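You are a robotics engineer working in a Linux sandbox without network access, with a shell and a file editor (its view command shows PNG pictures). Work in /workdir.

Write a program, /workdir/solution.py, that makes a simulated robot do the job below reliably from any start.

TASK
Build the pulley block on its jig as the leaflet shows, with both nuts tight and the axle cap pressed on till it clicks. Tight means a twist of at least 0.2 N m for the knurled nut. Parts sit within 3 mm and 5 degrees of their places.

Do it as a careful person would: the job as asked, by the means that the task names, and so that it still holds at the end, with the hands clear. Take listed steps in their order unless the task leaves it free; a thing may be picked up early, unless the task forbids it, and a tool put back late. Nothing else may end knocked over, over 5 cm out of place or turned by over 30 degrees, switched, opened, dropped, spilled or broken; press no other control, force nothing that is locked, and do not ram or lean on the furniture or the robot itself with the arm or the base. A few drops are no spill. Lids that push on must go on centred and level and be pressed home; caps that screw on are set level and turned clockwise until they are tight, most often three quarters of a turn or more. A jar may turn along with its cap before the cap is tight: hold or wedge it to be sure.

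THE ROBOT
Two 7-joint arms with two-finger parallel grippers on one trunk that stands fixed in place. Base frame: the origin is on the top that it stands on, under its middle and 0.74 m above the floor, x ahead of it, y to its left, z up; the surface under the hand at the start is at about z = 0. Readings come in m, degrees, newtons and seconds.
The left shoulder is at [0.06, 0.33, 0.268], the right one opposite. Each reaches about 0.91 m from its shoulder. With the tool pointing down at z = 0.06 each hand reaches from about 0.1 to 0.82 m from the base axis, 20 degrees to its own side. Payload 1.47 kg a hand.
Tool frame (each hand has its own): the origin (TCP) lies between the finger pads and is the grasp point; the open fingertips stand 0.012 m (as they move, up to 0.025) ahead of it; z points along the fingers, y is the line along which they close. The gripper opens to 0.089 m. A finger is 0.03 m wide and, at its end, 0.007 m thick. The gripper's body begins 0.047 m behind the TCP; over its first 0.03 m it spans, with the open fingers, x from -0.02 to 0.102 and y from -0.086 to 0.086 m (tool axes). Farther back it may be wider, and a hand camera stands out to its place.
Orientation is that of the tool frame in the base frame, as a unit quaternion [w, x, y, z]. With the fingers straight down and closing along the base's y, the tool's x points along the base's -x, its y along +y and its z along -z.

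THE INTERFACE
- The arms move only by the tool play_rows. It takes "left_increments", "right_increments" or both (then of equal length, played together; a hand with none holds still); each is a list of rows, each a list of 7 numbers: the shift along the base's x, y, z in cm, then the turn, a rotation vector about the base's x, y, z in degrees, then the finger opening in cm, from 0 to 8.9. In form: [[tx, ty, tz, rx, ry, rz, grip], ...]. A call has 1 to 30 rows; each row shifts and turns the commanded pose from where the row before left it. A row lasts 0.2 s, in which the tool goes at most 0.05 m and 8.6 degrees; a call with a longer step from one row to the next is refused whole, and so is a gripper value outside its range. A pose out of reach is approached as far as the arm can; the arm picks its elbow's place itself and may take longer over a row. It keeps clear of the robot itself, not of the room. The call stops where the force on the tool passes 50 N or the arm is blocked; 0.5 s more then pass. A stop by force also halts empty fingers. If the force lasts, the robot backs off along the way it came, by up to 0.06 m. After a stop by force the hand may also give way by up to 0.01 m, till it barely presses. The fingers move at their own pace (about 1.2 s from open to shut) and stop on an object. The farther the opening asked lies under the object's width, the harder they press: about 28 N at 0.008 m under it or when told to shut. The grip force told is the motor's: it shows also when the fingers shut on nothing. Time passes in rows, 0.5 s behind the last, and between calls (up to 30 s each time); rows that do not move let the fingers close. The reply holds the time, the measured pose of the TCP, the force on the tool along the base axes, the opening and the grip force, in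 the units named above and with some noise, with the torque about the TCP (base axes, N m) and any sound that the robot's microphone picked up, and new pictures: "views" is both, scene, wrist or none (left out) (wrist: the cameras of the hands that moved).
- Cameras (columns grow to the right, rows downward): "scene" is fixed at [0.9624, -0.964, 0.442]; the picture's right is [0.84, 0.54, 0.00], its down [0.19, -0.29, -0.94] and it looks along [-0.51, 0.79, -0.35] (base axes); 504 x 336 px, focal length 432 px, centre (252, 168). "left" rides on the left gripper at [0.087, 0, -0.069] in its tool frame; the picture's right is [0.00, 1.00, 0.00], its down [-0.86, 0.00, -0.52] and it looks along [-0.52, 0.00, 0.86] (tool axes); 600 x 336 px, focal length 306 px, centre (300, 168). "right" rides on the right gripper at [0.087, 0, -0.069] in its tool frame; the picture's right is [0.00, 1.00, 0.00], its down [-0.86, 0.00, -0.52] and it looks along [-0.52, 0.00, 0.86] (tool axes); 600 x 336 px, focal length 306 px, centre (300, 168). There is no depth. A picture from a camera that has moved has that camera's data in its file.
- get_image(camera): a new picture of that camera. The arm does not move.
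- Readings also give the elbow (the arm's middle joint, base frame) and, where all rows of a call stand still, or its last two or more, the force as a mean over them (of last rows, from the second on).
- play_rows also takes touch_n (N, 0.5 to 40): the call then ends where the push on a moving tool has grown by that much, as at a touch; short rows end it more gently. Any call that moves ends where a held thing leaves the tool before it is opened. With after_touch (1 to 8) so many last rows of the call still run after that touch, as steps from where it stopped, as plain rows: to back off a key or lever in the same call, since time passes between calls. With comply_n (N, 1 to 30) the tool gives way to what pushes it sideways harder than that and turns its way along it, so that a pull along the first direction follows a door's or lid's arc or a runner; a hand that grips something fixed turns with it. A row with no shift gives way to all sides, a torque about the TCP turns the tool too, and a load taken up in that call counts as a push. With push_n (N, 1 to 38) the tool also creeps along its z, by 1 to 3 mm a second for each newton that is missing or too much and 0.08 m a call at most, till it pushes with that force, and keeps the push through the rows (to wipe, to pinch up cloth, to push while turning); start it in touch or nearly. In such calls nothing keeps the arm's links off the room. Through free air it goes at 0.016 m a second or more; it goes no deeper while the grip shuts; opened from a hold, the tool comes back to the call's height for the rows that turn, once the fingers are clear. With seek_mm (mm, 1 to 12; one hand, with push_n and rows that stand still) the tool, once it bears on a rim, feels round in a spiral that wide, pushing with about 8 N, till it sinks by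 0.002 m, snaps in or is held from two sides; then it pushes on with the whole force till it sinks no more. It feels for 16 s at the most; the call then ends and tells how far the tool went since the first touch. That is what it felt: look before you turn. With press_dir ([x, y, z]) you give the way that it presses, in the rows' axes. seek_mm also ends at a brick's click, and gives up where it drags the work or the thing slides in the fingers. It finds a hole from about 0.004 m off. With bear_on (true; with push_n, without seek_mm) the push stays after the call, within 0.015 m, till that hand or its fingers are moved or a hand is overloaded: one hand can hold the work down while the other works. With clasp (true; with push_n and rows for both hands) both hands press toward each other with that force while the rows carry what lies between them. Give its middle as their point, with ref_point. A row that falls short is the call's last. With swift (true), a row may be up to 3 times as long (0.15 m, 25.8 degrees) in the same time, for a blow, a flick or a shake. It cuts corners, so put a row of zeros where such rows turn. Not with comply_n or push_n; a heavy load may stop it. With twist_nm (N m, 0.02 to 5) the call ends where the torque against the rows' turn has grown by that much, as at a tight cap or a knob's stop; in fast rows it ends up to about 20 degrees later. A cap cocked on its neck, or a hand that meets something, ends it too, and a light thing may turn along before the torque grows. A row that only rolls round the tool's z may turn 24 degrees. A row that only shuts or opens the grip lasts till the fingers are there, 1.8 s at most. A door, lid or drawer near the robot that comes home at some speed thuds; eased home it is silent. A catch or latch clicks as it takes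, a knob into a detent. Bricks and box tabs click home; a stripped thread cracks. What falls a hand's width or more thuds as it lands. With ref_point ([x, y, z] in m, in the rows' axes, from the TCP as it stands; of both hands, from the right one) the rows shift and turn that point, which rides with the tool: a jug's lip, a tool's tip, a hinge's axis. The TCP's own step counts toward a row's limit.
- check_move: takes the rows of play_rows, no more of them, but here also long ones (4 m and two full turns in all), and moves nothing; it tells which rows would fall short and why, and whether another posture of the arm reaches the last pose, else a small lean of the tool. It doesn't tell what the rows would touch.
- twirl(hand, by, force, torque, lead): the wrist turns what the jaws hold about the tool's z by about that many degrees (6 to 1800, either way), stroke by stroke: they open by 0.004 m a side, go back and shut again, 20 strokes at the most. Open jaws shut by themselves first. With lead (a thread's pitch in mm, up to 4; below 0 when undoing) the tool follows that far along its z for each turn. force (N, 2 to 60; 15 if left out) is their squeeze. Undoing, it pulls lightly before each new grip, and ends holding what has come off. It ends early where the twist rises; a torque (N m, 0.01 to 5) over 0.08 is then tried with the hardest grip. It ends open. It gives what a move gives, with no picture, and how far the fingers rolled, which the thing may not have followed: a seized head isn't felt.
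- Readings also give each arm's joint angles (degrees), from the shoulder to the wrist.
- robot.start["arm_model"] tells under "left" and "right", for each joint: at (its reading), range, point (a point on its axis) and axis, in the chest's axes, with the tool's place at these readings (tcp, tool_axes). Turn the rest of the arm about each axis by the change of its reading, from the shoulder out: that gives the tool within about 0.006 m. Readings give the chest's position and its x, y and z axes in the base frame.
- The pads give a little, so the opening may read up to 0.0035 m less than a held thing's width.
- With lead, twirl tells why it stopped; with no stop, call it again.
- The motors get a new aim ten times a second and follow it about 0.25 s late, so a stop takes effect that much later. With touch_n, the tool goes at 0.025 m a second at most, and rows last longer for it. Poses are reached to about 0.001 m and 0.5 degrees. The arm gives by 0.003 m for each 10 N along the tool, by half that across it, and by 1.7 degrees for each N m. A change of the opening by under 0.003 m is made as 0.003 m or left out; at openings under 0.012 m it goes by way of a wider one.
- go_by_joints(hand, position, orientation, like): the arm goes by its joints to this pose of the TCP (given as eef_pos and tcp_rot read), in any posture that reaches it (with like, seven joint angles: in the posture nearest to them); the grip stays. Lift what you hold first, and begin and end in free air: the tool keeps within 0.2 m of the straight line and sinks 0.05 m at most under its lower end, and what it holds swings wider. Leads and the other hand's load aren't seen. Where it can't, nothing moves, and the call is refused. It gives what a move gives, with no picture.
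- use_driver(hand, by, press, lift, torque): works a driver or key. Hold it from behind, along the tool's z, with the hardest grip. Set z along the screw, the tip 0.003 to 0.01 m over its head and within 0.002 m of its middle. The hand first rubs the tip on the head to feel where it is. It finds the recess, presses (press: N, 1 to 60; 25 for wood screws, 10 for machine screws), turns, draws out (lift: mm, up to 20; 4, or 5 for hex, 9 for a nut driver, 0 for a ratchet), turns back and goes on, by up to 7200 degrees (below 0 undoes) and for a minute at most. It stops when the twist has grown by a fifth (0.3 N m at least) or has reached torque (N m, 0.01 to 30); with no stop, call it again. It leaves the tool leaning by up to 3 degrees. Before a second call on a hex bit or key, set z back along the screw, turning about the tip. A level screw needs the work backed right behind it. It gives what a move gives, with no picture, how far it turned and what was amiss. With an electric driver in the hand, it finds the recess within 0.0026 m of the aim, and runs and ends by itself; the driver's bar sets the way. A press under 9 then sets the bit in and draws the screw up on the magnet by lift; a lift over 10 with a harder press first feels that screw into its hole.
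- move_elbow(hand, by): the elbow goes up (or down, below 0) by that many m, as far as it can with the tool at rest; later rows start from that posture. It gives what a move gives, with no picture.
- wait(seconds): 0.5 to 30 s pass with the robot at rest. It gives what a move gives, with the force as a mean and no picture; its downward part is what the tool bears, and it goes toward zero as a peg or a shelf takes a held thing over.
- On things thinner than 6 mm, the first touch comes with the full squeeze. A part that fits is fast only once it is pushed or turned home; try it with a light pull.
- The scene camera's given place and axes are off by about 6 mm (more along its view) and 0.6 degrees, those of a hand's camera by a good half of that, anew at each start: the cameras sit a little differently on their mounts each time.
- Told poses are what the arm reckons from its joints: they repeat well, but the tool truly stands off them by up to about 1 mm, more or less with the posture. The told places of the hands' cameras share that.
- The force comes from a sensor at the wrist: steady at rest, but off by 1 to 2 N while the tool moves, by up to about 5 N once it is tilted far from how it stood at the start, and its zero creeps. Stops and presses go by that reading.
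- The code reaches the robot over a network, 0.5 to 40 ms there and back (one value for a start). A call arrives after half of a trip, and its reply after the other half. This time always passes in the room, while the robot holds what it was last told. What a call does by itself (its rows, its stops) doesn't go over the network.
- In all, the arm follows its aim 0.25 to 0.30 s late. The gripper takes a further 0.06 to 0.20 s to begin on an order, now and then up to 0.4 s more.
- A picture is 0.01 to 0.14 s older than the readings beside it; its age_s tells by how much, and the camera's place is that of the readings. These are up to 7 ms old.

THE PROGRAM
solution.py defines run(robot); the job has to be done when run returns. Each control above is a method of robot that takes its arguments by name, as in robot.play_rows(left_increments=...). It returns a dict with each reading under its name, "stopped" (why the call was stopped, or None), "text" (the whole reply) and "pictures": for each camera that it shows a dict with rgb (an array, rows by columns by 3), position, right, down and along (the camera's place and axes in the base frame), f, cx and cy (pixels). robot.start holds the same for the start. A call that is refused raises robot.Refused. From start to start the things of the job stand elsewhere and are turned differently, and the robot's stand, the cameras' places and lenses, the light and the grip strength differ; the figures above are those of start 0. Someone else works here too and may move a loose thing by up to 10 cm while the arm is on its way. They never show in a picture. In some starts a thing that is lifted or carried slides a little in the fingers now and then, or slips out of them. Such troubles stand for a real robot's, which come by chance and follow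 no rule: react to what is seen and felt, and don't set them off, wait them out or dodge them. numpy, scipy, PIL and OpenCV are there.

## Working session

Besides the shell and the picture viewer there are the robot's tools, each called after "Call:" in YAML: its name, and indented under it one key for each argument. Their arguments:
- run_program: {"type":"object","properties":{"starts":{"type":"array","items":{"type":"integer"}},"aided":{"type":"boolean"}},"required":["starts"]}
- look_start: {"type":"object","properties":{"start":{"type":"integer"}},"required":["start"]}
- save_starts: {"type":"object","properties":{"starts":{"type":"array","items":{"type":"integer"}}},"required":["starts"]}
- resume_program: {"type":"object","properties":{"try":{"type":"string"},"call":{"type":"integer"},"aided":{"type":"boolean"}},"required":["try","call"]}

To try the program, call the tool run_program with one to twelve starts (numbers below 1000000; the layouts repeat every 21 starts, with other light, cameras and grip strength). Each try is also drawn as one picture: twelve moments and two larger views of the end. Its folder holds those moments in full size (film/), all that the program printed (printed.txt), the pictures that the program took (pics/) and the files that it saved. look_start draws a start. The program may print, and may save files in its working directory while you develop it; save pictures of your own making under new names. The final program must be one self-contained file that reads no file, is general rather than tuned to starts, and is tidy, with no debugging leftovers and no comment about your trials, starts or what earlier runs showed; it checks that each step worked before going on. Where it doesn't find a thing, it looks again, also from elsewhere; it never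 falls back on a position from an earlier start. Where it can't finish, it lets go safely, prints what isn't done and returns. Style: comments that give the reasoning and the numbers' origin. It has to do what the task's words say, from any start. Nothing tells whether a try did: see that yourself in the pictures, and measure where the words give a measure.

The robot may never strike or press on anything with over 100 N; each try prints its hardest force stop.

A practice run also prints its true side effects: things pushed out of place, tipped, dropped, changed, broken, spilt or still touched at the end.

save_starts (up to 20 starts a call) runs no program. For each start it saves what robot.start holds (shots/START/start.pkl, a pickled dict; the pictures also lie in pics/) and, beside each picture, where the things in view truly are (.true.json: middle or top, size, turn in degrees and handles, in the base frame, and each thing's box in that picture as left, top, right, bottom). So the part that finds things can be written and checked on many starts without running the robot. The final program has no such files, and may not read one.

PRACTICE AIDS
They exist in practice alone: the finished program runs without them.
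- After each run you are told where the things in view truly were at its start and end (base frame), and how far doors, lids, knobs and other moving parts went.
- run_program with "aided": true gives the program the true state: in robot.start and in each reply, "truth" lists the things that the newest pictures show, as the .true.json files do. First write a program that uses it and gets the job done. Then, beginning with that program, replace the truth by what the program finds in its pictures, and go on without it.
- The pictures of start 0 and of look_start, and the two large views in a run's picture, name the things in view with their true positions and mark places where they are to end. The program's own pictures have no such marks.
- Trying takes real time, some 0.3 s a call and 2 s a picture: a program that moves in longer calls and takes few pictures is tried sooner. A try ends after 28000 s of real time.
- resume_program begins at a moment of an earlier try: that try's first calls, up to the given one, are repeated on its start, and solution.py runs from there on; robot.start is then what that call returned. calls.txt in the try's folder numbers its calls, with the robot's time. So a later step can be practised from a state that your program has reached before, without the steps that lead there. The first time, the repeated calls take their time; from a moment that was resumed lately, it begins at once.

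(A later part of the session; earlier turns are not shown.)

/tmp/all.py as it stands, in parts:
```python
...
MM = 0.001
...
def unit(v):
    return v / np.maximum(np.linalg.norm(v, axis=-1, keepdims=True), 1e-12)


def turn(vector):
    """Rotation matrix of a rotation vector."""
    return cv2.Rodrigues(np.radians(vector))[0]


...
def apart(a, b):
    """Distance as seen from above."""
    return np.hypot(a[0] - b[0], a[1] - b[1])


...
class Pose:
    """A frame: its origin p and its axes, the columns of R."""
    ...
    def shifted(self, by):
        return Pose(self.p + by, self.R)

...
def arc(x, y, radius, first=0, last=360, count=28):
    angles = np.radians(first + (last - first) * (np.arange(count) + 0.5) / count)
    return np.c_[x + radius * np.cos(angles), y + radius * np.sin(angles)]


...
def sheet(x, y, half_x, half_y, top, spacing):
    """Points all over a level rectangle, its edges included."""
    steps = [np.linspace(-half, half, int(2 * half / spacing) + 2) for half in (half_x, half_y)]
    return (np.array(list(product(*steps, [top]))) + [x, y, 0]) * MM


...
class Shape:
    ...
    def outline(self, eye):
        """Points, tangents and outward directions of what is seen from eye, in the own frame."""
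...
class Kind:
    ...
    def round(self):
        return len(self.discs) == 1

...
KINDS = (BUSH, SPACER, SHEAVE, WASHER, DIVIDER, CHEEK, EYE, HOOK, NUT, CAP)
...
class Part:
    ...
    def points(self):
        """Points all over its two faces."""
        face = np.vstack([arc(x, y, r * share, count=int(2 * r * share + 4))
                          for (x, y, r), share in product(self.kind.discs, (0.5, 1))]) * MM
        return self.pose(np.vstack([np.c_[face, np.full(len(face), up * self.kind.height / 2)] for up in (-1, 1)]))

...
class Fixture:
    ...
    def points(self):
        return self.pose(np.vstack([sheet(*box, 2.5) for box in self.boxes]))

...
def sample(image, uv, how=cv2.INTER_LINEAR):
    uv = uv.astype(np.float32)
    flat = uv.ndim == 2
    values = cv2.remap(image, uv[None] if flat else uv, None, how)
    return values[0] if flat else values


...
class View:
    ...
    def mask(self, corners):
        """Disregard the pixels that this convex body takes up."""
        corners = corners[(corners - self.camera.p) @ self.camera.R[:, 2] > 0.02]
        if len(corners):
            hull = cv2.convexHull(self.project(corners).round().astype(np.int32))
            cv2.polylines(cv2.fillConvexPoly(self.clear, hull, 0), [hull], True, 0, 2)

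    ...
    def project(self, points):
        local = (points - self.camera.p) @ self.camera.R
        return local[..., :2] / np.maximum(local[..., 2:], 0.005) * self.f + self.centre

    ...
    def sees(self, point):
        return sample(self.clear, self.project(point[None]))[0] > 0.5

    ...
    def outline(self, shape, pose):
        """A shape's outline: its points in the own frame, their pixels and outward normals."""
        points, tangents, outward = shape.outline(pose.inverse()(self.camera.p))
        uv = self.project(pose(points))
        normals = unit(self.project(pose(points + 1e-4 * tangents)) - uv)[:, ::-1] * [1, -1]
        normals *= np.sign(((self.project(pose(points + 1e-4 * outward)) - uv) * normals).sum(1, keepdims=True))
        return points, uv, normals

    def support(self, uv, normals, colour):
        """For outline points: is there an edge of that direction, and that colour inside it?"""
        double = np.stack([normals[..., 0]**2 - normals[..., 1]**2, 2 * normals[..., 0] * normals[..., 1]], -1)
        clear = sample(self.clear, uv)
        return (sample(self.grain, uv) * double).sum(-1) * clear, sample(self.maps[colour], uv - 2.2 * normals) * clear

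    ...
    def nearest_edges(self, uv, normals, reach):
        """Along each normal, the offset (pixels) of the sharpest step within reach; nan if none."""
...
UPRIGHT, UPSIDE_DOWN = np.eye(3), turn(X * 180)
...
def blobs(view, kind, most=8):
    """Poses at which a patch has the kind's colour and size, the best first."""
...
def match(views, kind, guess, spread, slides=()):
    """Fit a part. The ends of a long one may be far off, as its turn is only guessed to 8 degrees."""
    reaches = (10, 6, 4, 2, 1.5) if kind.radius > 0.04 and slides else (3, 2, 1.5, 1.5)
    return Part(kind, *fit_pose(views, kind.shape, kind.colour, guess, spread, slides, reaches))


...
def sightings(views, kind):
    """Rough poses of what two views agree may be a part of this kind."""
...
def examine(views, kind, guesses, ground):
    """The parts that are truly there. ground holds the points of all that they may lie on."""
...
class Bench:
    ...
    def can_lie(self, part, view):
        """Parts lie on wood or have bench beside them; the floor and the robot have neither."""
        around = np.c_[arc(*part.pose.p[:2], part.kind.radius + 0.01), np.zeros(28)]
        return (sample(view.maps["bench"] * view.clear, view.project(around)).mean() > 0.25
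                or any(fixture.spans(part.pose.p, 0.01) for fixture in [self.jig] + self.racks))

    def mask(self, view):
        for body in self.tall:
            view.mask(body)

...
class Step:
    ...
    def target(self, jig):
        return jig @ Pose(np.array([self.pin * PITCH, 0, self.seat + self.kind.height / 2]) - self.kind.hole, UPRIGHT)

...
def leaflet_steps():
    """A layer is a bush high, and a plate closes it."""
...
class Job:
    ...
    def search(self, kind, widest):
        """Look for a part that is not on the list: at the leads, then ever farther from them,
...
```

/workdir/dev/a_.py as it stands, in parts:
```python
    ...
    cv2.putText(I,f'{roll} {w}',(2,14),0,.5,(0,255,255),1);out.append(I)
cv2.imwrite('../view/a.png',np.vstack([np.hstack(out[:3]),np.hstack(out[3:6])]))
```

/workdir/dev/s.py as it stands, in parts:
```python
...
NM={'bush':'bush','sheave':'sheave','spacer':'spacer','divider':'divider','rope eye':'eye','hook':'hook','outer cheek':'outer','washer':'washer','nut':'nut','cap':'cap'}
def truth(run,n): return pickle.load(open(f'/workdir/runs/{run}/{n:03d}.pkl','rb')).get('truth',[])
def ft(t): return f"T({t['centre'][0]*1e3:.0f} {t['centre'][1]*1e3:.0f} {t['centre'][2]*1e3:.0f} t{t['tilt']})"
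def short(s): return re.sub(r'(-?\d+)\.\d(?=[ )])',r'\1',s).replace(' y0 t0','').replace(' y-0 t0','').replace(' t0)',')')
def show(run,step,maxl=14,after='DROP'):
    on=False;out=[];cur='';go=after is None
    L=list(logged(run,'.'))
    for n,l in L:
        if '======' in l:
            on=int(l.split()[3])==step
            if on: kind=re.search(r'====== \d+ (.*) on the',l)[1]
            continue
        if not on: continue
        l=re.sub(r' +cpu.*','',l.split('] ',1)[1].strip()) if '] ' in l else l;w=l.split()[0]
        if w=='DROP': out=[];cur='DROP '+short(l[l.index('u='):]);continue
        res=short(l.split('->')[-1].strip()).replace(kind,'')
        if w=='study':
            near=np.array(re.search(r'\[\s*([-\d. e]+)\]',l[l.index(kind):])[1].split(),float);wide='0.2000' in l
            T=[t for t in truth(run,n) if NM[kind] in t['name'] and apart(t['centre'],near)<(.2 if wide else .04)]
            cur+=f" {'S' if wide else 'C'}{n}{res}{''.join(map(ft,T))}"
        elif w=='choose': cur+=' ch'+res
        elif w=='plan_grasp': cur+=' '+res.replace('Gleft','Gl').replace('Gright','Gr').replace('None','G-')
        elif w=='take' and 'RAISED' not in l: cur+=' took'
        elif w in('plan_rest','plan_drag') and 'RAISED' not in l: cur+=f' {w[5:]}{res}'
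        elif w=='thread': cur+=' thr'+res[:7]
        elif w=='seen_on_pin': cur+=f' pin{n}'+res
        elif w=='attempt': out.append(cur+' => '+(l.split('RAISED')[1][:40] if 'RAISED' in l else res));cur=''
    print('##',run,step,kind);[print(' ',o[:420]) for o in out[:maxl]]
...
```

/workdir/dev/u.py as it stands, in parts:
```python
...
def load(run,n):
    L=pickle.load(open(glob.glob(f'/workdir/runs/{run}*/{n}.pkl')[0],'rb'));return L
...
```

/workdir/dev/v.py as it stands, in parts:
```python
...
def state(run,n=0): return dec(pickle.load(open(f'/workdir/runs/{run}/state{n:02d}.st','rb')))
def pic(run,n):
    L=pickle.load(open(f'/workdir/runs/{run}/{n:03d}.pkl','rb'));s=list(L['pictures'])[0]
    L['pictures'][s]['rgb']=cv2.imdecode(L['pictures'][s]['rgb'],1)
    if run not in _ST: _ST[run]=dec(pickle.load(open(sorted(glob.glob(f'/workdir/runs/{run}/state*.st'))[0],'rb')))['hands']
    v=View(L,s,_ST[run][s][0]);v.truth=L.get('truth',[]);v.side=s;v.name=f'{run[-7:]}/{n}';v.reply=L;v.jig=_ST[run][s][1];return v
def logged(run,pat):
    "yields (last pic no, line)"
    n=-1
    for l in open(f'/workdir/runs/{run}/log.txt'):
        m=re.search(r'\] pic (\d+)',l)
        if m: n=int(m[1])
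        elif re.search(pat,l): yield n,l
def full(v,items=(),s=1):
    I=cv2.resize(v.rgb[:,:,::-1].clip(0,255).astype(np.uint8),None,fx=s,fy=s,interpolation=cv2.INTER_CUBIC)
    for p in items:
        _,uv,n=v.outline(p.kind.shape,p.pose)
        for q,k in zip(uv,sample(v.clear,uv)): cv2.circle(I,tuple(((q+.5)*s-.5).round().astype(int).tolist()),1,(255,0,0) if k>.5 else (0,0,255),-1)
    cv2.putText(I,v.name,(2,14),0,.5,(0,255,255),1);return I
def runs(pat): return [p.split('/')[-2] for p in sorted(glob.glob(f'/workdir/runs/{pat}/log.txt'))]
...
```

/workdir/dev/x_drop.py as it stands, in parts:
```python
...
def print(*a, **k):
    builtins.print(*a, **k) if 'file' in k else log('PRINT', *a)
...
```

View /workdir/view/a.png

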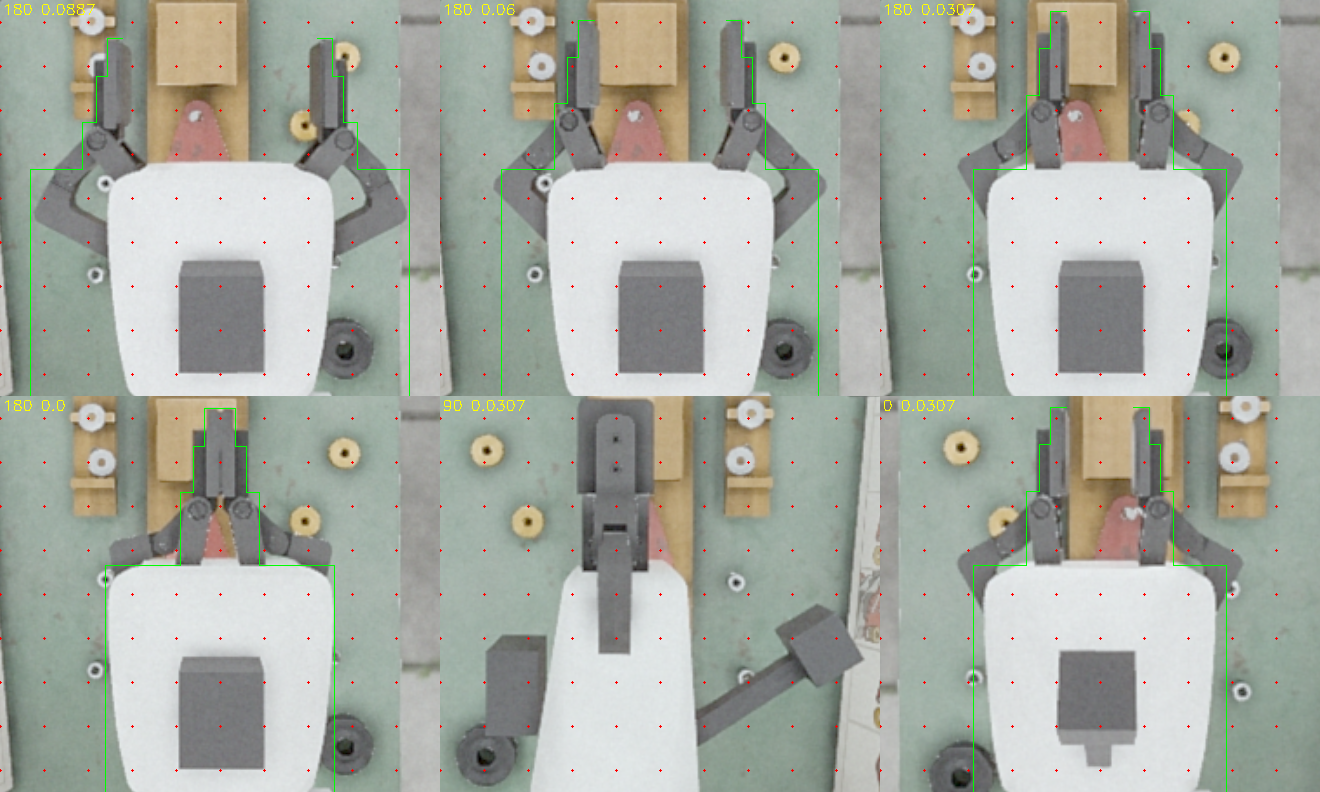

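```bash
cd /workdir/dev
cat > g1.py <<'E'
# collects search pairs with truth
from s import *
out=[]
for run in runs('020*')+runs('021*'):
    for n,l in logged(run,'======|study'):
        if '======' in l: step=int(l.split()[3]);kind=re.search(r'====== \d+ (.*) on the',l)[1];continue
        near=np.array(re.search(r'\[\s*([-\d. e]+)\]',l[l.index(kind):])[1].split(),float)
        T=truth(run,n);T0=truth(run,n-1)
        found=[(np.array(m[:3],float)/1e3,float(m[3]),float(m[4])) for m in re.findall(r'\((\S+) (\S+) (\S+) y\S+ t(\S+)\)s([\d.]+)',l.split('->')[1])]
        ts=[t for t in T if NM[kind] in t['name']];ts+=[t for t in T0 if NM[kind] in t['name'] and all(np.linalg.norm(np.subtract(t['centre'],u['centre']))>.005 for u in ts)]
        out.append(dict(run=run,n=n,step=step,kind=kind,near=near,wide='0.2000' in l,truth=ts,found=found,nt=len(T)))
pickle.dump(out,open('pairs.pkl','wb'));print(len(out),sum(o['wide'] for o in out));print(out[0]['truth'])
E
python g1.py
```

```text
3498 2356
[{'name': 'bronze bush', 'centre': [0.447, 0.164, 0.008], 'size': [0.016, 0.016, 0.016], 'yaw': -91.0, 'tilt': 0, 'foot_top_z': [0.0, 0.016]}, {'name': 'bronze bush', 'centre': [0.593, 0.244, 0.008], 'size': [0.016, 0.016, 0.016], 'yaw': 122.0, 'tilt': 0, 'foot_top_z': [0.0, 0.016]}, {'name': 'bronze bush', 'centre': [0.328, 0.317, 0.008], 'size': [0.016, 0.016, 0.016], 'yaw': -124.0, 'tilt': 0, 'foot_top_z': [0.0, 0.016]}]
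```

```bash
cd /workdir/dev; cat > g2.py <<'E'
from s import *
import collections
D=pickle.load(open('pairs.pkl','rb'));K={k.name:k for k in KINDS}
cases={}
ST=leaflet_steps();JIG={}
for d in D:
    if not d['wide']: continue
    jig=JIG.setdefault(d['run'],None) or JIG.__setitem__(d['run'],state(d['run'])['bench'].jig.pose) or JIG[d['run']]
    for t in d['truth']:
        c=np.array(t['centre'])
        if apart(c,d['near'])>.1 or c[2]<-.01: continue
        if any(s.kind.name==d['kind'] and np.linalg.norm(s.target(jig).p-c)<.009 for s in ST[:d['step']]): continue
        key=(d['run'],d['kind'],*np.round(c*200).astype(int),t['tilt']//10)
        f=[x for x in d['found'] if np.linalg.norm(x[0]-c)<.007]
        cases.setdefault(key,[]).append((apart(c,d['near']),d['n'],d['step'],t,f[0] if f else None))
C=[]
for k,v in cases.items():
    v.sort(key=lambda x:x[0]);t=v[0][3]
    plain=t['tilt'] in (0,1,179,180) and t['foot_top_z'][0]<.002 and (K[k[1]].two_faced or t['tilt']<5)
    C.append(dict(run=k[0],kind=k[1],t=t,plain=plain,obs=v))
pickle.dump(C,open('cases.pkl','wb'))
for kind in K:
    P=[o for c in C if c['kind']==kind and c['plain'] for o in c['obs'][:3]]
    print(kind,'plain',len(P),'found',sum(o[4] is not None for o in P),np.percentile([o[4][2] for o in P if o[4]] or [0],[5,25,50]).round(2))
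    print('   ',' '.join(f"{c['run'][2]}.{c['run'][9:]}/{c['obs'][0][1]}:z{c['t']['centre'][2]*1e3:.0f}t{c['t']['tilt']}="+','.join('-' if o[4] is None else f'{o[4][2]*100:.0f}' for o in c['obs'][:3]) for c in C if c['kind']==kind and not c['plain']))
E
python g2.py
```

```text
bush plain 21 found 21 [0.57 0.62 0.66]
    0.10/60:z7t90=54 0.12/21:z55t90=-,-,- 0.3/78:z7t90=56 0.4/23:z31t90=-,- 0.5/52:z98t44=- 0.6/68:z7t90=51 0.8/64:z7t90=67 0.9/202:z7t90=54 0.9/204:z7t90=63
spacer plain 18 found 15 [0.57 0.62 0.64]
    0.12/108:z7t90=42 0.12/123:z31t90=44,40,43 0.12/256:z31t90=59 0.15/48:z32t180=-,-,- 0.15/469:z7t90=46 0.16/453:z74t180=-,-,- 0.20/44:z36t180=- 0.3/233:z7t90=37,34,47 0.3/243:z7t90=41 0.4/501:z7t90=52 0.4/505:z7t90=56 0.6/165:z7t90=54 0.9/42:z32t180=-,-,-
sheave plain 13 found 13 [0.42 0.62 0.64]
    0.13/24:z35t0=64 0.15/131:z55t0=66 0.16/128:z54t0=-,-,- 0.9/32:z35t0=62
washer plain 20 found 16 [0.65 0.79 0.82]
    0.10/327:z11t28=87 0.10/345:z19t0=84,84 0.10/394:z16t180=76 0.12/410:z6t0=76 0.12/416:z19t0=84 0.12/423:z4t14=80 0.12/431:z83t0=-,50 0.13/419:z11t69=-,- 0.15/580:z16t0=90 0.15/604:z16t0=89,90,91 0.16/552:z10t62=- 0.16/558:z48t180=76 0.20/327:z25t0=-,82,- 0.20/335:z6t0=81,74,78 0.20/335:z16t0=87 0.20/348:z19t180=83 0.3/299:z16t0=81 0.4/536:z16t0=83,89 0.5/267:z6t0=83,73,84 0.5/273:z4t13=86 0.6/271:z5t157=88 0.8/270:z9t45=-,-,- 0.9/713:z25t180=-,79,- 1.47/83:z6t0=85,83 1.47/95:z16t0=83,87 1.61/115:z6t0=73,88,80
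divider plain 14 found 12 [0.77 0.8  0.82]
    0.10/173:z65t0=-,61 0.12/153:z22t3=71 0.12/211:z65t0=-,-,31 0.13/46:z49t0=43 0.13/52:z18t15=74,69 0.13/54:z4t5=80 0.13/127:z20t0=75 0.15/105:z11t162=- 0.15/113:z5t177=74,83 0.15/115:z4t178=86 0.16/108:z10t18=86 0.3/110:z105t0=- 0.4/246:z20t0=87 0.4/250:z17t15=89 0.5/43:z13t15=91 0.5/139:z19t17=80 0.6/57:z49t0=80 0.6/107:z17t180=85 0.8/55:z20t0=80 0.9/193:z18t3=79 0.9/548:z20t0=77 1.105/50:z20t0=81
outer cheek plain 2 found 2 [0.73 0.74 0.76]
    0.10/290:z20t0=77 0.10/292:z20t0=80 0.10/294:z13t10=77 0.10/302:z2t180=78 0.10/304:z2t180=79 0.10/308:z2t180=79 0.10/314:z2t180=79 0.12/292:z27t118=-,-,- 0.12/366:z22t134=-,52,- 0.12/352:z23t133=-,-,60 0.12/388:z22t134=-,55,- 0.16/471:z12t10=77 0.16/473:z6t3=70 0.16/479:z20t0=74 0.20/312:z5t3=- 0.3/273:z20t0=69 0.4/520:z16t13=81,82 0.4/524:z16t13=84 0.4/528:z84t0=65 0.8/183:z20t0=76
rope eye plain 13 found 13 [0.37 0.46 0.5 ]
    0.12/184:z13t169=51,- 0.20/83:z13t145=-,49,- 0.8/80:z55t179=-,32 0.9/240:z14t90=-,-,-
hook plain 4 found 4 [0.81 0.82 0.83]
    0.15/386:z8t180=82 0.8/98:z13t10=81
nut plain 8 found 8 [0.7  0.72 0.74]
    0.20/368:z7t180=-,- 0.3/317:z102t0=- 0.6/386:z58t32=-,36,31 0.6/435:z57t28=-,-,- 0.6/469:z58t26=-,-,- 0.6/489:z58t31=-,-,- 0.6/493:z57t35=-,47,- 0.6/513:z92t177=56 1.62/90:z95t0=-,-
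cap plain 3 found 0 [0. 0. 0.]
    
```

```bash
cd /workdir/dev; cat > g3.py <<'E'
from s import *
C=pickle.load(open('cases.pkl','rb'));K={k.name:k for k in KINDS};out=[]
for c in C:
    if all(o[4] is None for o in c['obs'][:3]):
        o=c['obs'][0];v=pic(c['run'],o[1]);p=np.array(c['t']['centre'])
        if not v.sees(p): v=pic(c['run'],o[1]-1)
        u=v.project(p);s=160/(2*(K[c['kind']].radius+.018)*v.f/np.linalg.norm(p-v.camera.p))
        I=cv2.warpAffine(v.rgb[:,:,::-1].clip(0,255).astype(np.uint8),np.array([[s,0,80-s*u[0]],[0,s,80-s*u[1]]]),(160,160),flags=cv2.INTER_CUBIC)
        cv2.putText(I,f"{c['run'][2]}.{c['run'][9:]}/{o[1]} {c['kind']}",(2,12),0,.42,(0,255,255),1);out.append(I)
while len(out)%8: out.append(out[0]*0)
cv2.imwrite('../view/a.png',np.vstack([np.hstack(out[i:i+8]) for i in range(0,len(out),8)]))
E
python g3.py
```

```text
(no output)
```

View /workdir/view/a.png

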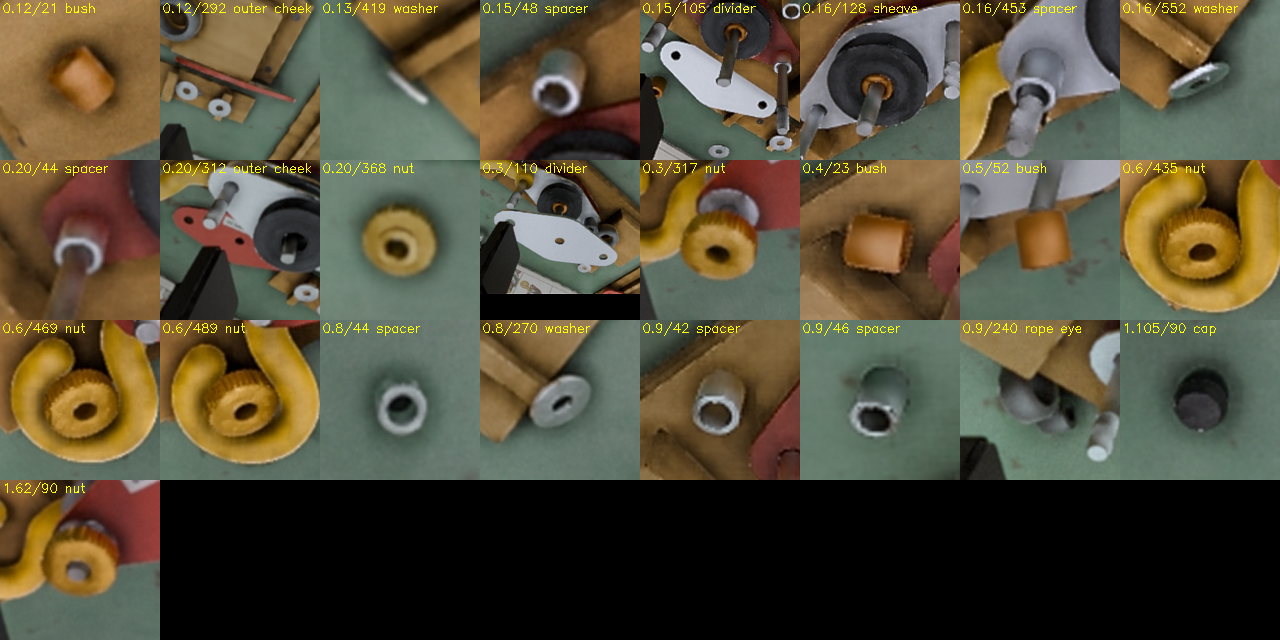

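```bash
cd /workdir/dev; cat > g4.py <<'E'
from s import *
C=pickle.load(open('cases.pkl','rb'));K={k.name:k for k in KINDS};out=[]
for c in C:
    if all(o[4] is None for o in c['obs'][:3]):
        o=c['obs'][0];V=[pic(c['run'],o[1]-1),pic(c['run'],o[1])];p=np.array(c['t']['centre']);k=K[c['kind']]
        B=state(c['run'],o[2])['bench'];[B.mask(v) for v in V];s=''
        for v in V:
            bl=blobs(v,k,40);d=[np.linalg.norm(np.cross(unit(b.p-v.camera.p),p-v.camera.p))*1e3 for b in bl]
            s+=f' sees{int(v.sees(p))} rank{np.argmin(d)}/{len(bl)} d{min(d):.0f}' if d else ' none'
        ground=np.vstack([t.points() for t in [B.jig]+B.racks+B.built])
        r=examine(V,k,[Pose(p,bl[np.argmin(d)].R)],ground)
        g=[x for x in sightings(V,k) if np.linalg.norm(x.p-p)<.02]
        print(f"{c['run'][2]}.{c['run'][9:]}/{o[1]} {c['kind']}",ft(c['t']),s,len(g),short(fo(r)).replace(k.name,''),[B.can_lie(x,V[1]) for x in r])
# colour
for run in runs('021*')[::2]+runs('020*')[::2]:
    hb=[];hw=[]
    B=state(run,0)['bench']
    for n in range(0,30):
        v=pic(run,n)
        def col(P):
            uv=v.project(P);ok=sample(v.clear,uv)>.9;r,g,b=(sample(v.rgb,uv)[ok]+6).T;return np.c_[(g-b)/np.maximum(r-b,1),(r-b)/r,(r-g)/r]
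        for t in v.truth:
            if 'bush' in t['name'] and t['centre'][2]<.01:
                q=col(np.c_[arc(0,0,.006),np.full(28,.008)]+t['centre']);hb+=[np.median(q,0)] if len(q)>20 else []
        q=col(B.jig.pose(sheet(110,-4,25,25,47,5)));hw+=[np.median(q,0)] if len(q)>60 else []
    print(run,'bush',np.percentile(hb,[10,90],axis=0).T.round(2).tolist(),'wood',np.percentile(hw,[10,90],axis=0).T.round(2).tolist())
E
python g4.py; sed -n '/====== 17/,$p' ../runs/021_start62/log.txt | grep -E "twirl|tighten|seen_on|=====|choose|finish|study" | cut -c1-180
```

```text
0.12/21 bush T(482 111 55 t90)  sees1 rank16/37 d19 sees1 rank38/40 d23 0 [(481 110 54 y13 t90)s0.45] [True]
[826s c493] ====== 17 nut on the right stud at 88 mm
[833s c496] seen_on_pin [ rope eye on the right stud at 47 mm] -> rope eye(480.7 -15.3 54.7 y93.1 t0.0)s0.41  cpu0.2
[855s c508] seen_on_pin [ hook on the left stud at 47 mm] -> hook(480.1 140.5 52.3 y89.7 t0.0)s0.52  cpu0.2
[855s c508] choose [ nut on the right stud at 88 mm] -> nut(613.2 -99.8 7.0 y0.0 t0.0)s0.87  cpu0.0
[868s c514] study [ [ ] nut [ 0.613 -0.1    0.007] 0.0250 (613.2 -99.8 7.0 y0.0 t0.0)] -> [nut(613.6 -99.5 7.0 y0.0 t0.0)s0.70]  cpu0.1
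[958s c530]    twirl None 1140.0 [[0.4797, 0.0026, 0.1199]]
[1020s c532]    twirl None 880.0 [[0.4791, 0.0018, 0.1166]]
[1046s c534]    twirl the twist at the wrist rose to the torque asked for 132.0 [[0.4795, 0.0022, 0.1153]]
[1049s c536] seen_on_pin [ nut on the right stud at 88 mm] -> nut(479.7 2.1 94.7 y90.0 t0.0)s0.42  cpu0.1
[1049s c536] tighten [ nut on the right stud at 88 mm] -> True  cpu0.4
[1049s c536] ====== 18 nut on the left stud at 88 mm
[1049s c536] choose [ nut on the left stud at 88 mm] -> nut(355.5 140.6 7.0 y0.3 t0.0)s0.83  cpu0.0
[1060s c542] study [ [ ] nut [0.356 0.141 0.007] 0.0250 (355.5 140.6 7.0 y0.3 t0.0)] -> [nut(356.0 140.3 7.0 y0.3 t0.0)s0.57]  cpu0.1
[1141s c556]    twirl None 1000.0 [[0.48, 0.0982, 0.1198]]
[1203s c558]    twirl None 900.0 [[0.4803, 0.098, 0.1173]]
[1259s c560]    twirl the twist at the wrist rose to the torque asked for 389.0 [[0.4803, 0.0981, 0.1154]]
[1262s c562] seen_on_pin [ nut on the left stud at 88 mm] -> nut(479.9 97.5 94.9 y90.1 t0.0)s0.25  cpu0.1
[1262s c562] tighten [ nut on the left stud at 88 mm] -> False  cpu0.5
[1266s c566] study [ [ ] nut [0.48  0.098 0.   ] 0.2000] -> []  cpu4.8
[1275s c570] study [ [ ] nut [0.48 0.   0.  ] 0.2000] -> []  cpu4.3
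[1283s c574] study [ [ ] nut [0.48 0.2  0.  ] 0.2000] -> [nut(479.7 97.7 93.0 y0.0 t0.0)s0.32]  cpu4.2
[1283s c574] choose [ nut on the left stud at 88 mm] -> nut(479.7 97.7 93.0 y0.0 t0.0)s0.32  cpu13.7
[1309s c578]    twirl the twist at the wrist rose to the torque asked for 1.0 [[0.4802, 0.0972, 0.112]]
[1312s c580] seen_on_pin [ nut on the left stud at 88 mm] -> nut(479.9 97.5 95.3 y90.1 t0.0)s0.51  cpu0.1
[1312s c580] tighten [ nut on the left stud at 88 mm] -> True  cpu0.1
[1312s c580] finish [ nut(479.7 97.7 93.0 y0.0 t0.0)s0.32 nut on the left stud at 88 mm] -> True  cpu0.1
[1312s c580] ====== 19 cap on the axle at 86 mm
[1312s c580] choose [ cap on the axle at 86 mm] -> cap(537.1 288.5 7.5 y0.0 t0.0)s0.62  cpu0.0
[1320s c585] study [ [ ] cap [0.537 0.288 0.008] 0.0250 (537.1 288.5 7.5 y0.0 t0.0)] -> [cap(537.5 287.8 7.5 y0.0 t0.0)s0.47]  cpu0.8Traceback (most recent call last):
  File "/workdir/dev/g4.py", line 11, in <module>
    r=examine(V,k,[Pose(p,bl[np.argmin(d)].R)],ground)
                             ~~~~~~~~~^^^
    return _wrapfunc(a, 'argmin', axis=axis, out=out, **kwds)
    return _wrapit(obj, method, *args, **kwds)
    result = getattr(arr, method)(*args, **kwds)
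ValueError: attempt to get argmin of an empty sequence
```

```bash
cd /workdir/dev; sed -i 's/bl\[np.argmin(d)\].R)/bl[np.argmin(d)].R if d else UPRIGHT)/' g4.py; python g4.py
```

```text
0.12/21 bush T(482 111 55 t90)  sees1 rank16/37 d19 sees1 rank38/40 d23 0 [(481 110 54 y13 t90)s0.45] [True]
0.12/292 outer cheek T(433 -139 27 t118)  sees1 rank0/1 d3 none 0 [] []
0.13/419 washer T(360 -79 11 t69)  sees1 rank7/8 d1 sees1 rank15/17 d4 0 [] []
0.15/48 spacer T(521 30 32 t180)  sees1 rank8/40 d0 sees1 rank8/40 d0 0 [(520 30 32)s0.77] [np.True_]
0.15/105 divider T(407 15 11 t162)  sees1 rank1/9 d3 sees1 rank0/18 d5 1 [(406 14 10 y98 t17)s0.73] [False]
0.16/128 sheave T(480 52 54 t0)  sees1 rank1/5 d19 sees1 rank1/6 d18 0 [(480 52 54)s0.61] [True]
0.16/453 spacer T(480 98 74 t180)  sees1 rank31/36 d7 sees1 rank7/31 d6 0 [(480 98 74)s0.48] [True]
0.16/552 washer T(360 -18 10 t62)  sees1 rank9/11 d2 sees1 rank5/7 d1 0 [] []
0.20/44 spacer T(480 98 36 t180)  sees1 rank9/40 d1 sees1 rank7/40 d1 0 [(479 98 36)s0.50] [True]
0.20/312 outer cheek T(393 57 5 t3)  sees1 rank0/3 d1 sees1 rank0/3 d16 0 [(390 55 2 y102)s0.50] [np.True_]
0.20/368 nut T(638 -230 7 t180)  sees1 rank0/18 d0 sees1 rank0/17 d0 1 [] []
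0.3/110 divider T(479 42 105 t0)  sees1 rank1/9 d14 sees1 rank4/14 d18 2 [(478 41 105 y105 t2)s0.59] [np.True_]
0.3/317 nut T(480 97 102 t0)  sees1 rank3/12 d5 sees1 rank9/10 d10 0 [(479 97 102 y-3 t2)s0.66] [True]
0.4/23 bush T(505 112 31 t90)  sees1 rank22/40 d21 sees1 rank34/40 d37 0 [(504 112 31 y44 t90)s0.71] [True]
0.5/52 bush T(475 52 98 t44)  sees1 rank8/40 d5 sees1 rank8/40 d6 0 [(474 51 97 y4 t39)s0.66] [True]
0.6/435 nut T(468 108 57 t28)  sees1 rank4/6 d18 sees1 rank2/5 d17 3 [(468 108 56 y-8 t27)s0.64] [True]
0.6/469 nut T(450 101 58 t26)  sees1 rank4/5 d17 sees1 rank3/8 d16 1 [(449 101 56 y-3 t24)s0.60] [True]
0.6/489 nut T(442 95 58 t31)  sees1 rank2/6 d18 sees1 rank2/7 d16 0 [(441 95 56 y-3 t29)s0.65] [True]
0.8/44 spacer T(591 81 8 t0)  sees1 rank3/31 d1 sees1 rank8/29 d1 0 [(590 81 8)s0.66] [np.True_]
0.8/270 washer T(356 -27 9 t45)  sees1 rank11/12 d3 sees1 rank2/8 d1 0 [] []
0.9/42 spacer T(512 0 32 t180)  sees1 rank14/40 d0 sees1 rank13/40 d0 0 [(511 0 32)s0.72] [True]
0.9/46 spacer T(568 84 8 t0)  sees1 rank6/38 d0 sees1 rank9/40 d0 0 [(567 83 8)s0.59] [np.True_]
0.9/240 rope eye T(412 13 14 t90)  sees1 rank1/9 d4 sees1 rank2/13 d5 1 [] []
1.105/90 cap T(626 165 8 t0)  sees1 rank0/40 d1 sees1 rank0/40 d1 1 [(625 164 7)s0.65] [np.True_]
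1.62/90 nut T(480 99 95 t0)  sees1 rank5/9 d6 sees1 rank4/6 d11 1 [(481 97 95)s0.37] [True]
021_start105 bush [[0.47, 0.52], [0.53, 0.69], [0.26, 0.35]] wood [[0.52, 0.56], [0.51, 0.56], [0.23, 0.25]]
021_start39 bush [[0.48, 0.51], [0.38, 0.57], [0.2, 0.28]] wood [[0.54, 0.59], [0.4, 0.49], [0.17, 0.21]]
021_start44 bush [[0.49, 0.53], [0.43, 0.58], [0.22, 0.28]] wood [[0.55, 0.6], [0.37, 0.48], [0.15, 0.19]]
021_start49 bush [[0.47, 0.51], [0.45, 0.67], [0.24, 0.33]] wood [[0.51, 0.56], [0.49, 0.57], [0.22, 0.25]]
021_start54 bush [[0.46, 0.52], [0.4, 0.57], [0.19, 0.29]] wood [[0.49, 0.59], [0.37, 0.47], [0.15, 0.22]]
021_start61 bush [[0.46, 0.5], [0.53, 0.69], [0.26, 0.35]] wood [[0.49, 0.54], [0.53, 0.59], [0.24, 0.28]]
020_start10 bush [[0.48, 0.55], [0.41, 0.53], [0.19, 0.27]] wood [[0.51, 0.6], [0.41, 0.47], [0.16, 0.21]]
020_start13 bush [[0.46, 0.51], [0.45, 0.6], [0.24, 0.3]] wood [[0.55, 0.6], [0.45, 0.5], [0.19, 0.23]]
020_start16 bush [[0.48, 0.52], [0.42, 0.63], [0.22, 0.32]] wood [[0.54, 0.6], [0.44, 0.54], [0.19, 0.23]]
020_start3 bush [[0.48, 0.53], [0.41, 0.61], [0.21, 0.31]] wood [[0.55, 0.58], [0.45, 0.52], [0.19, 0.23]]
020_start5 bush [[0.46, 0.54], [0.45, 0.62], [0.24, 0.3]] wood [[0.54, 0.59], [0.44, 0.5], [0.18, 0.23]]
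020_start8 bush [[0.5, 0.59], [0.35, 0.56], [0.13, 0.26]] wood [[0.58, 0.67], [0.33, 0.43], [0.1, 0.16]]
```

```bash
cd /workdir/dev; cat > n1.py <<'E'
from s import *
K={k.name:k for k in KINDS}
def lies(kind,step):
    ways=[(UPRIGHT,kind.height/2)]+[(UPSIDE_DOWN,kind.height/2)]*(not kind.two_faced)
    return ways+[(turn(Z*t)@turn(Y*90),kind.radius) for t in range(0,180,step)]*(kind.radius<kind.height)
def likeness(v,uv,normals,colour):
    edge,inside=v.support(uv,normals,colour)
    return (edge+.6*inside-.4*sample(v.maps[colour],uv+3*normals)).mean(-1)
def sweep(views,kind,places,most=6):
    shifts,found=sheet(0,0,10,10,0,1.3),[]
    for place,(axes,z) in product(places,lies(kind,20)):
        pose,total=Pose(place+Z*z,axes),0
        for v in views:
            _,uv,normals=v.outline(kind.shape,pose)
            total+=likeness(v,uv[::2]+(v.project(pose.p+shifts)-v.project(pose.p))[:,None],normals[::2],kind.colour)
        found.append((total.max()/2,pose.shifted(shifts[total.argmax()])))
    out=[]
    for s,p in sorted(found,key=lambda x:-x[0]):
        if all(apart(p.p,o.p)>.01 for _,o in out): out.append((s,p))
        if len(out)==most: break
    return out
def tops(ground):
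    g=ground[np.argsort(-ground[:,2])];_,i=np.unique((g[:,:2]/.004).round(),axis=0,return_index=True);return g[i]
def places(B,near,within):
    ground=np.vstack([t.points() for t in [B.jig]+B.racks+B.built]+[sheet(near[0]/MM,near[1]/MM,within/MM,within/MM,0,4)])
    g=tops(ground[apart(ground.T,near)<within]);return np.unique((g/[.02,.02,.001]).round(),axis=0)*[.02,.02,.001]
if __name__=='__main__':
  C=pickle.load(open('cases.pkl','rb'))
  for c in C:
    k=K[c['kind']]
    if not k.round or (c['plain'] and c['obs'][0][4]): continue
    o=c['obs'][0];V=[pic(c['run'],o[1]-1),pic(c['run'],o[1])];p=np.array(c['t']['centre'])
    B=state(c['run'],o[2])['bench'];[B.mask(v) for v in V];t=time.time();P=places(B,p,.12);r=sweep(V,k,P,10)
    d=[np.linalg.norm(q.p-p)*1e3 for _,q in r];i=int(np.argmin(d))
    print(f"{c['run'][2]}.{c['run'][9:]}/{o[1]} {c['kind']} z{p[2]*1e3:.0f}t{c['t']['tilt']} #{i} d{d[i]:.0f} {r[i][0]:.2f}|{r[int(i==0)][0]:.2f} {time.time()-t:.1f}s",end='; ')
E
python n1.py
```

```text
Traceback (most recent call last):
  File "/workdir/dev/n1.py", line 33, in <module>
    B=state(c['run'],o[2])['bench'];[B.mask(v) for v in V];t=time.time();P=places(B,p,.12);r=sweep(V,k,P,10)
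                                                                                             ~~~~~^^^^^^^^^^
  File "/workdir/dev/n1.py", line 11, in sweep
    for place,(axes,z) in product(places,lies(kind,20)):
                                         ~~~~^^^^^^^^^
  File "/workdir/dev/n1.py", line 5, in lies
    return ways+[(turn(Z*t)@turn(Y*90),kind.radius) for t in range(0,180,step)]*(kind.radius<kind.height)
                ~~~~~~~~~~~~~~~~~~~~~~~~~~~~~~~~~~~~~~~~~~~~~~~~~~~~~~~~~~~~~~~^^~~~~~~~~~~~~~~~~~~~~~~~~
TypeError: can't multiply sequence by non-int of type 'numpy.bool'
```

```bash
cd /workdir/dev; sed -i 's/\*(kind.radius<kind.height)/*bool(kind.radius<kind.height)/' n1.py; python n1.py
```

```text
0.10/60 bush z7t90 #0 d1 1.05|0.76 2.1s; 0.10/327 washer z11t28 #1 d6 1.23|1.37 0.2s; 0.10/345 washer z19t0 #0 d0 1.46|1.03 0.2s; 0.10/374 washer z1t180 #9 d35 0.32|1.11 0.3s; 0.10/394 washer z16t180 #0 d1 1.45|1.14 0.3s; 0.12/21 bush z55t90 #1 d1 0.68|0.74 2.2s; 0.12/108 spacer z7t90 #0 d1 0.93|0.85 1.8s; 0.12/123 spacer z31t90 #1 d1 0.80|0.83 2.6s; 0.12/256 spacer z31t90 #0 d1 1.23|0.62 2.9s; 0.12/410 washer z6t0 #1 d1 1.44|1.49 0.3s; 0.12/416 washer z19t0 #0 d1 1.52|0.43 0.3s; 0.12/423 washer z4t14 #0 d4 1.37|0.32 0.2s; 0.12/431 washer z83t0 #0 d1 0.90|0.69 0.3s; 0.13/24 sheave z35t0 #0 d0 1.23|0.32 0.3s; 0.13/419 washer z11t69 #8 d14 0.30|0.57 0.2s; 0.15/48 spacer z32t180 #0 d0 1.22|0.81 2.8s; 0.15/131 sheave z55t0 #0 d1 0.96|0.50 0.3s; 0.15/469 spacer z7t90 #0 d1 0.95|0.89 2.8s; 0.15/580 washer z16t0 #0 d1 1.54|0.41 0.3s; 0.15/604 washer z16t0 #0 d1 1.52|0.40 0.3s; 0.16/128 sheave z54t0 #0 d1 1.12|0.58 0.3s; 0.16/453 spacer z74t180 #0 d1 0.73|0.62 2.9s; 0.16/552 washer z10t62 #2 d10 0.31|0.36 0.2s; 0.16/558 washer z48t180 #0 d1 1.46|0.82 0.3s; 0.20/44 spacer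 z36t180 #1 d1 0.84|0.88 2.8s; 0.20/327 washer z25t0 #1 d1 0.56|1.43 0.3s; 0.20/335 washer z6t0 #1 d0 1.49|1.54 0.2s; 0.20/335 washer z16t0 #0 d1 1.54|1.49 0.3s; 0.20/348 washer z19t180 #0 d0 1.51|0.83 0.2s; 0.20/368 nut z7t180 #0 d1 1.31|0.49 2.3s; 0.3/78 bush z7t90 #0 d2 1.31|0.70 2.5s; 0.3/233 spacer z7t90 #0 d4 0.63|0.62 1.8s; 0.3/243 spacer z7t90 #1 d3 0.84|0.89 2.0s; 0.3/299 washer z16t0 #0 d1 1.50|1.18 0.2s; 0.3/317 nut z102t0 #1 d10 0.73|0.75 3.8s; 0.4/23 bush z31t90 #0 d1 0.96|0.68 2.6s; 0.4/501 spacer z7t90 #0 d2 0.54|0.26 1.8s; 0.4/505 spacer z7t90 #0 d0 1.04|0.53 1.9s; 0.4/536 washer z16t0 #0 d1 1.49|1.22 0.2s; 0.4/627 washer z1t180 #1 d2 0.88|0.89 0.3s; 0.5/52 bush z98t44 #5 d79 0.59|0.73 2.9s; 0.5/267 washer z6t0 #0 d1 1.51|0.47 0.3s; 0.5/273 washer z4t13 #0 d3 1.26|0.40 0.2s; 0.6/68 bush z7t90 #1 d1 0.72|0.78 1.9s; 0.6/165 spacer z7t90 #1 d1 1.00|1.24 1.9s; 0.6/271 washer z5t157 #1 d6 1.24|1.49 0.2s; 0.6/386 nut z58t32 #0 d5 0.63|0.58 3.0s; 0.6/435 nut z57t28 #0 d5 0.78|0.71 2.9s; 0.6/469 nut z58t26 #0 d6 0.74|0.71 3.1s; 0.6/489 nut z58t31 #1 d10 0.67|0.78 3.1s; 0.6/493 nut z57t35 #1 d5 0.71|0.73 3.0s; 0.6/513 nut z92t177 #0 d1 0.86|0.57 3.7s; 0.8/44 spacer z8t0 #0 d1 1.16|1.12 2.3s; 0.8/64 bush z7t90 #1 d2 1.30|1.33 2.3s; 0.8/270 washer z9t45 #2 d8 0.37|1.49 0.2s; 0.9/32 sheave z35t0 #0 d1 1.19|0.34 0.3s; 0.9/42 spacer z32t180 #0 d1 1.14|1.01 2.7s; 0.9/46 spacer z8t0 #0 d1 1.03|1.03 2.1s; 0.9/202 bush z7t90 #0 d1 1.01|0.59 2.3s; 0.9/204 bush z7t90 #0 d1 0.95|0.56 2.2s; 0.9/713 washer z25t180 #3 d59 0.31|1.44 0.2s; 1.105/90 cap z8t0 #0 d1 1.25|0.48 1.8s; 1.47/83 washer z6t0 #0 d1 1.50|0.68 0.2s; 1.47/95 washer z16t0 #0 d1 1.48|1.09 0.2s; 1.61/115 washer z6t0 #0 d1 1.47|0.31 0.2s; 1.62/90 nut z95t0 #0 d2 0.91|0.84 3.2s; 
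```

```bash
cd /workdir/dev; cat > n2.py <<'E'
from n1 import *
import random
def ident(views,kind,guess,floors):
    def reading(axes,z,spread,doubt,slides=(12,4)):
        sight=guess.p-views[-1].camera.p
        part=match(views,kind,Pose(guess.p+sight*(z-guess.p[2])/sight[2],axes),spread,slides)
        return part.score-doubt,part
    lying=60<guess.tilt<120
    R=[reading(guess.R,f+(kind.radius if lying else kind.height/2),[10,10,0,0,0,10*(lying or not kind.round)],0,sl) for f in floors for sl in ((),(12,4))]
    if all(s<(.7 if kind.height<.005 else .55) for s,_ in R):
        R.append(reading(guess.R,guess.p[2],[15]*3+[15*(kind.radius>.01)]*3,.06))
        base=UPRIGHT if lying else guess.R
        R+=[reading(turn(turn(Z*t)@X*lean)@base,guess.p[2],[15]*6,.1) for lean,step in ((25,60),(60,30)) for t in range(0,360,step)]
    return R
def feats(views,part):
    F=[]
    for v in views:
        _,uv,n=v.outline(part.kind.shape,part.pose);c=sample(v.clear,uv)>.5
        if c.mean()<.3: F.append([np.nan]*7);continue
        uv,n=uv[c],n[c];off=v.nearest_edges(uv,n,2);near=np.nan_to_num(np.exp(-.5*((off-np.clip(np.nanmedian(np.append(off,0)),-.5,.5))/.8)**2))
        e,i=v.support(uv,n,part.kind.colour);o=sample(v.maps[part.kind.colour],uv+3*n)
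        st=np.linalg.norm(sample(v.lab,uv+1.5*n)-sample(v.lab,uv-1.5*n),axis=1)
        P=v.project(part.points());fill=sample(v.maps[part.kind.colour],P*.8+.2*P.mean(0)).mean()
        F.append([(e.clip(0)*near).mean(),e.mean(),i.mean(),o.mean(),np.median(st),np.percentile(st,25),fill])
    return np.array(F)
if __name__=='__main__':
  C=pickle.load(open('cases.pkl','rb'));D=pickle.load(open('pairs.pkl','rb'));IX={(d['run'],d['n']):d for d in D}
  J=[IX[c['run'],o[1]] for c in C for o in c['obs'][:1+(not c['plain'])]]
  random.seed(1)
  for k in K: W=[d for d in D if d['wide'] and d['kind']==k and abs(d['near'][0]-.44)<.12 and -.35<d['near'][1]<.25];J+=random.sample(W,min(len(W),12))
  J=list({(d['run'],d['n']):d for d in J}.values());out=[]
  for d in J[int(sys.argv[1])::2]:
    k=K[d['kind']];V=[pic(d['run'],d['n']-1),pic(d['run'],d['n'])];B=state(d['run'],d['step'])['bench'];[B.mask(v) for v in V];t=time.time()
    G=[('b',g) for g in sightings(V,k) if apart(g.p,d['near'])<.12]
    if k.round: G+=[('s',g) for s,g in sweep(V,k,places(B,d['near'],.12),5)]
    ground=np.vstack([x.points() for x in [B.jig]+B.racks+B.built])
    for src,g in G:
        tp=np.unique(np.append(ground[apart(ground.T,g.p)<k.radius+.004,2],0).round(3));fl=tp[np.abs(tp+k.height/2-g.p[2])<.014+k.radius/5]
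        R=sorted(ident(V,k,g,fl),key=lambda x:-x[0])[:4]
        out.append(dict(d=d,src=src,R=[(s,p.pose.p,p.pose.R,p.score,feats(V,p)) for s,p in R]))
    print(d['kind'],len(G),round(time.time()-t,1),flush=True)
  pickle.dump(out,open(f'cand{sys.argv[1]}.pkl','wb'))
E
export OMP_NUM_THREADS=1 OPENBLAS_NUM_THREADS=1; (python n2.py 0 > /tmp/o0 2>&1 &  python n2.py 1 > /tmp/o1 2>&1; wait); wc -l /tmp/o0; awk '{t[$1]+=$NF;n[$1]++} END{for(k in t) print k,n[k],t[k]/n[k]}' /tmp/o0
```

```text
166 /tmp/o0
spacer 22 4.05909
divider 18 1.92778
cap 6 5.23333
nut 16 5.29375
washer 30 1.62667
sheave 14 1.12857
hook 9 1.33333
bush 18 3.7
rope 16 0.93125
outer 17 1.6
```

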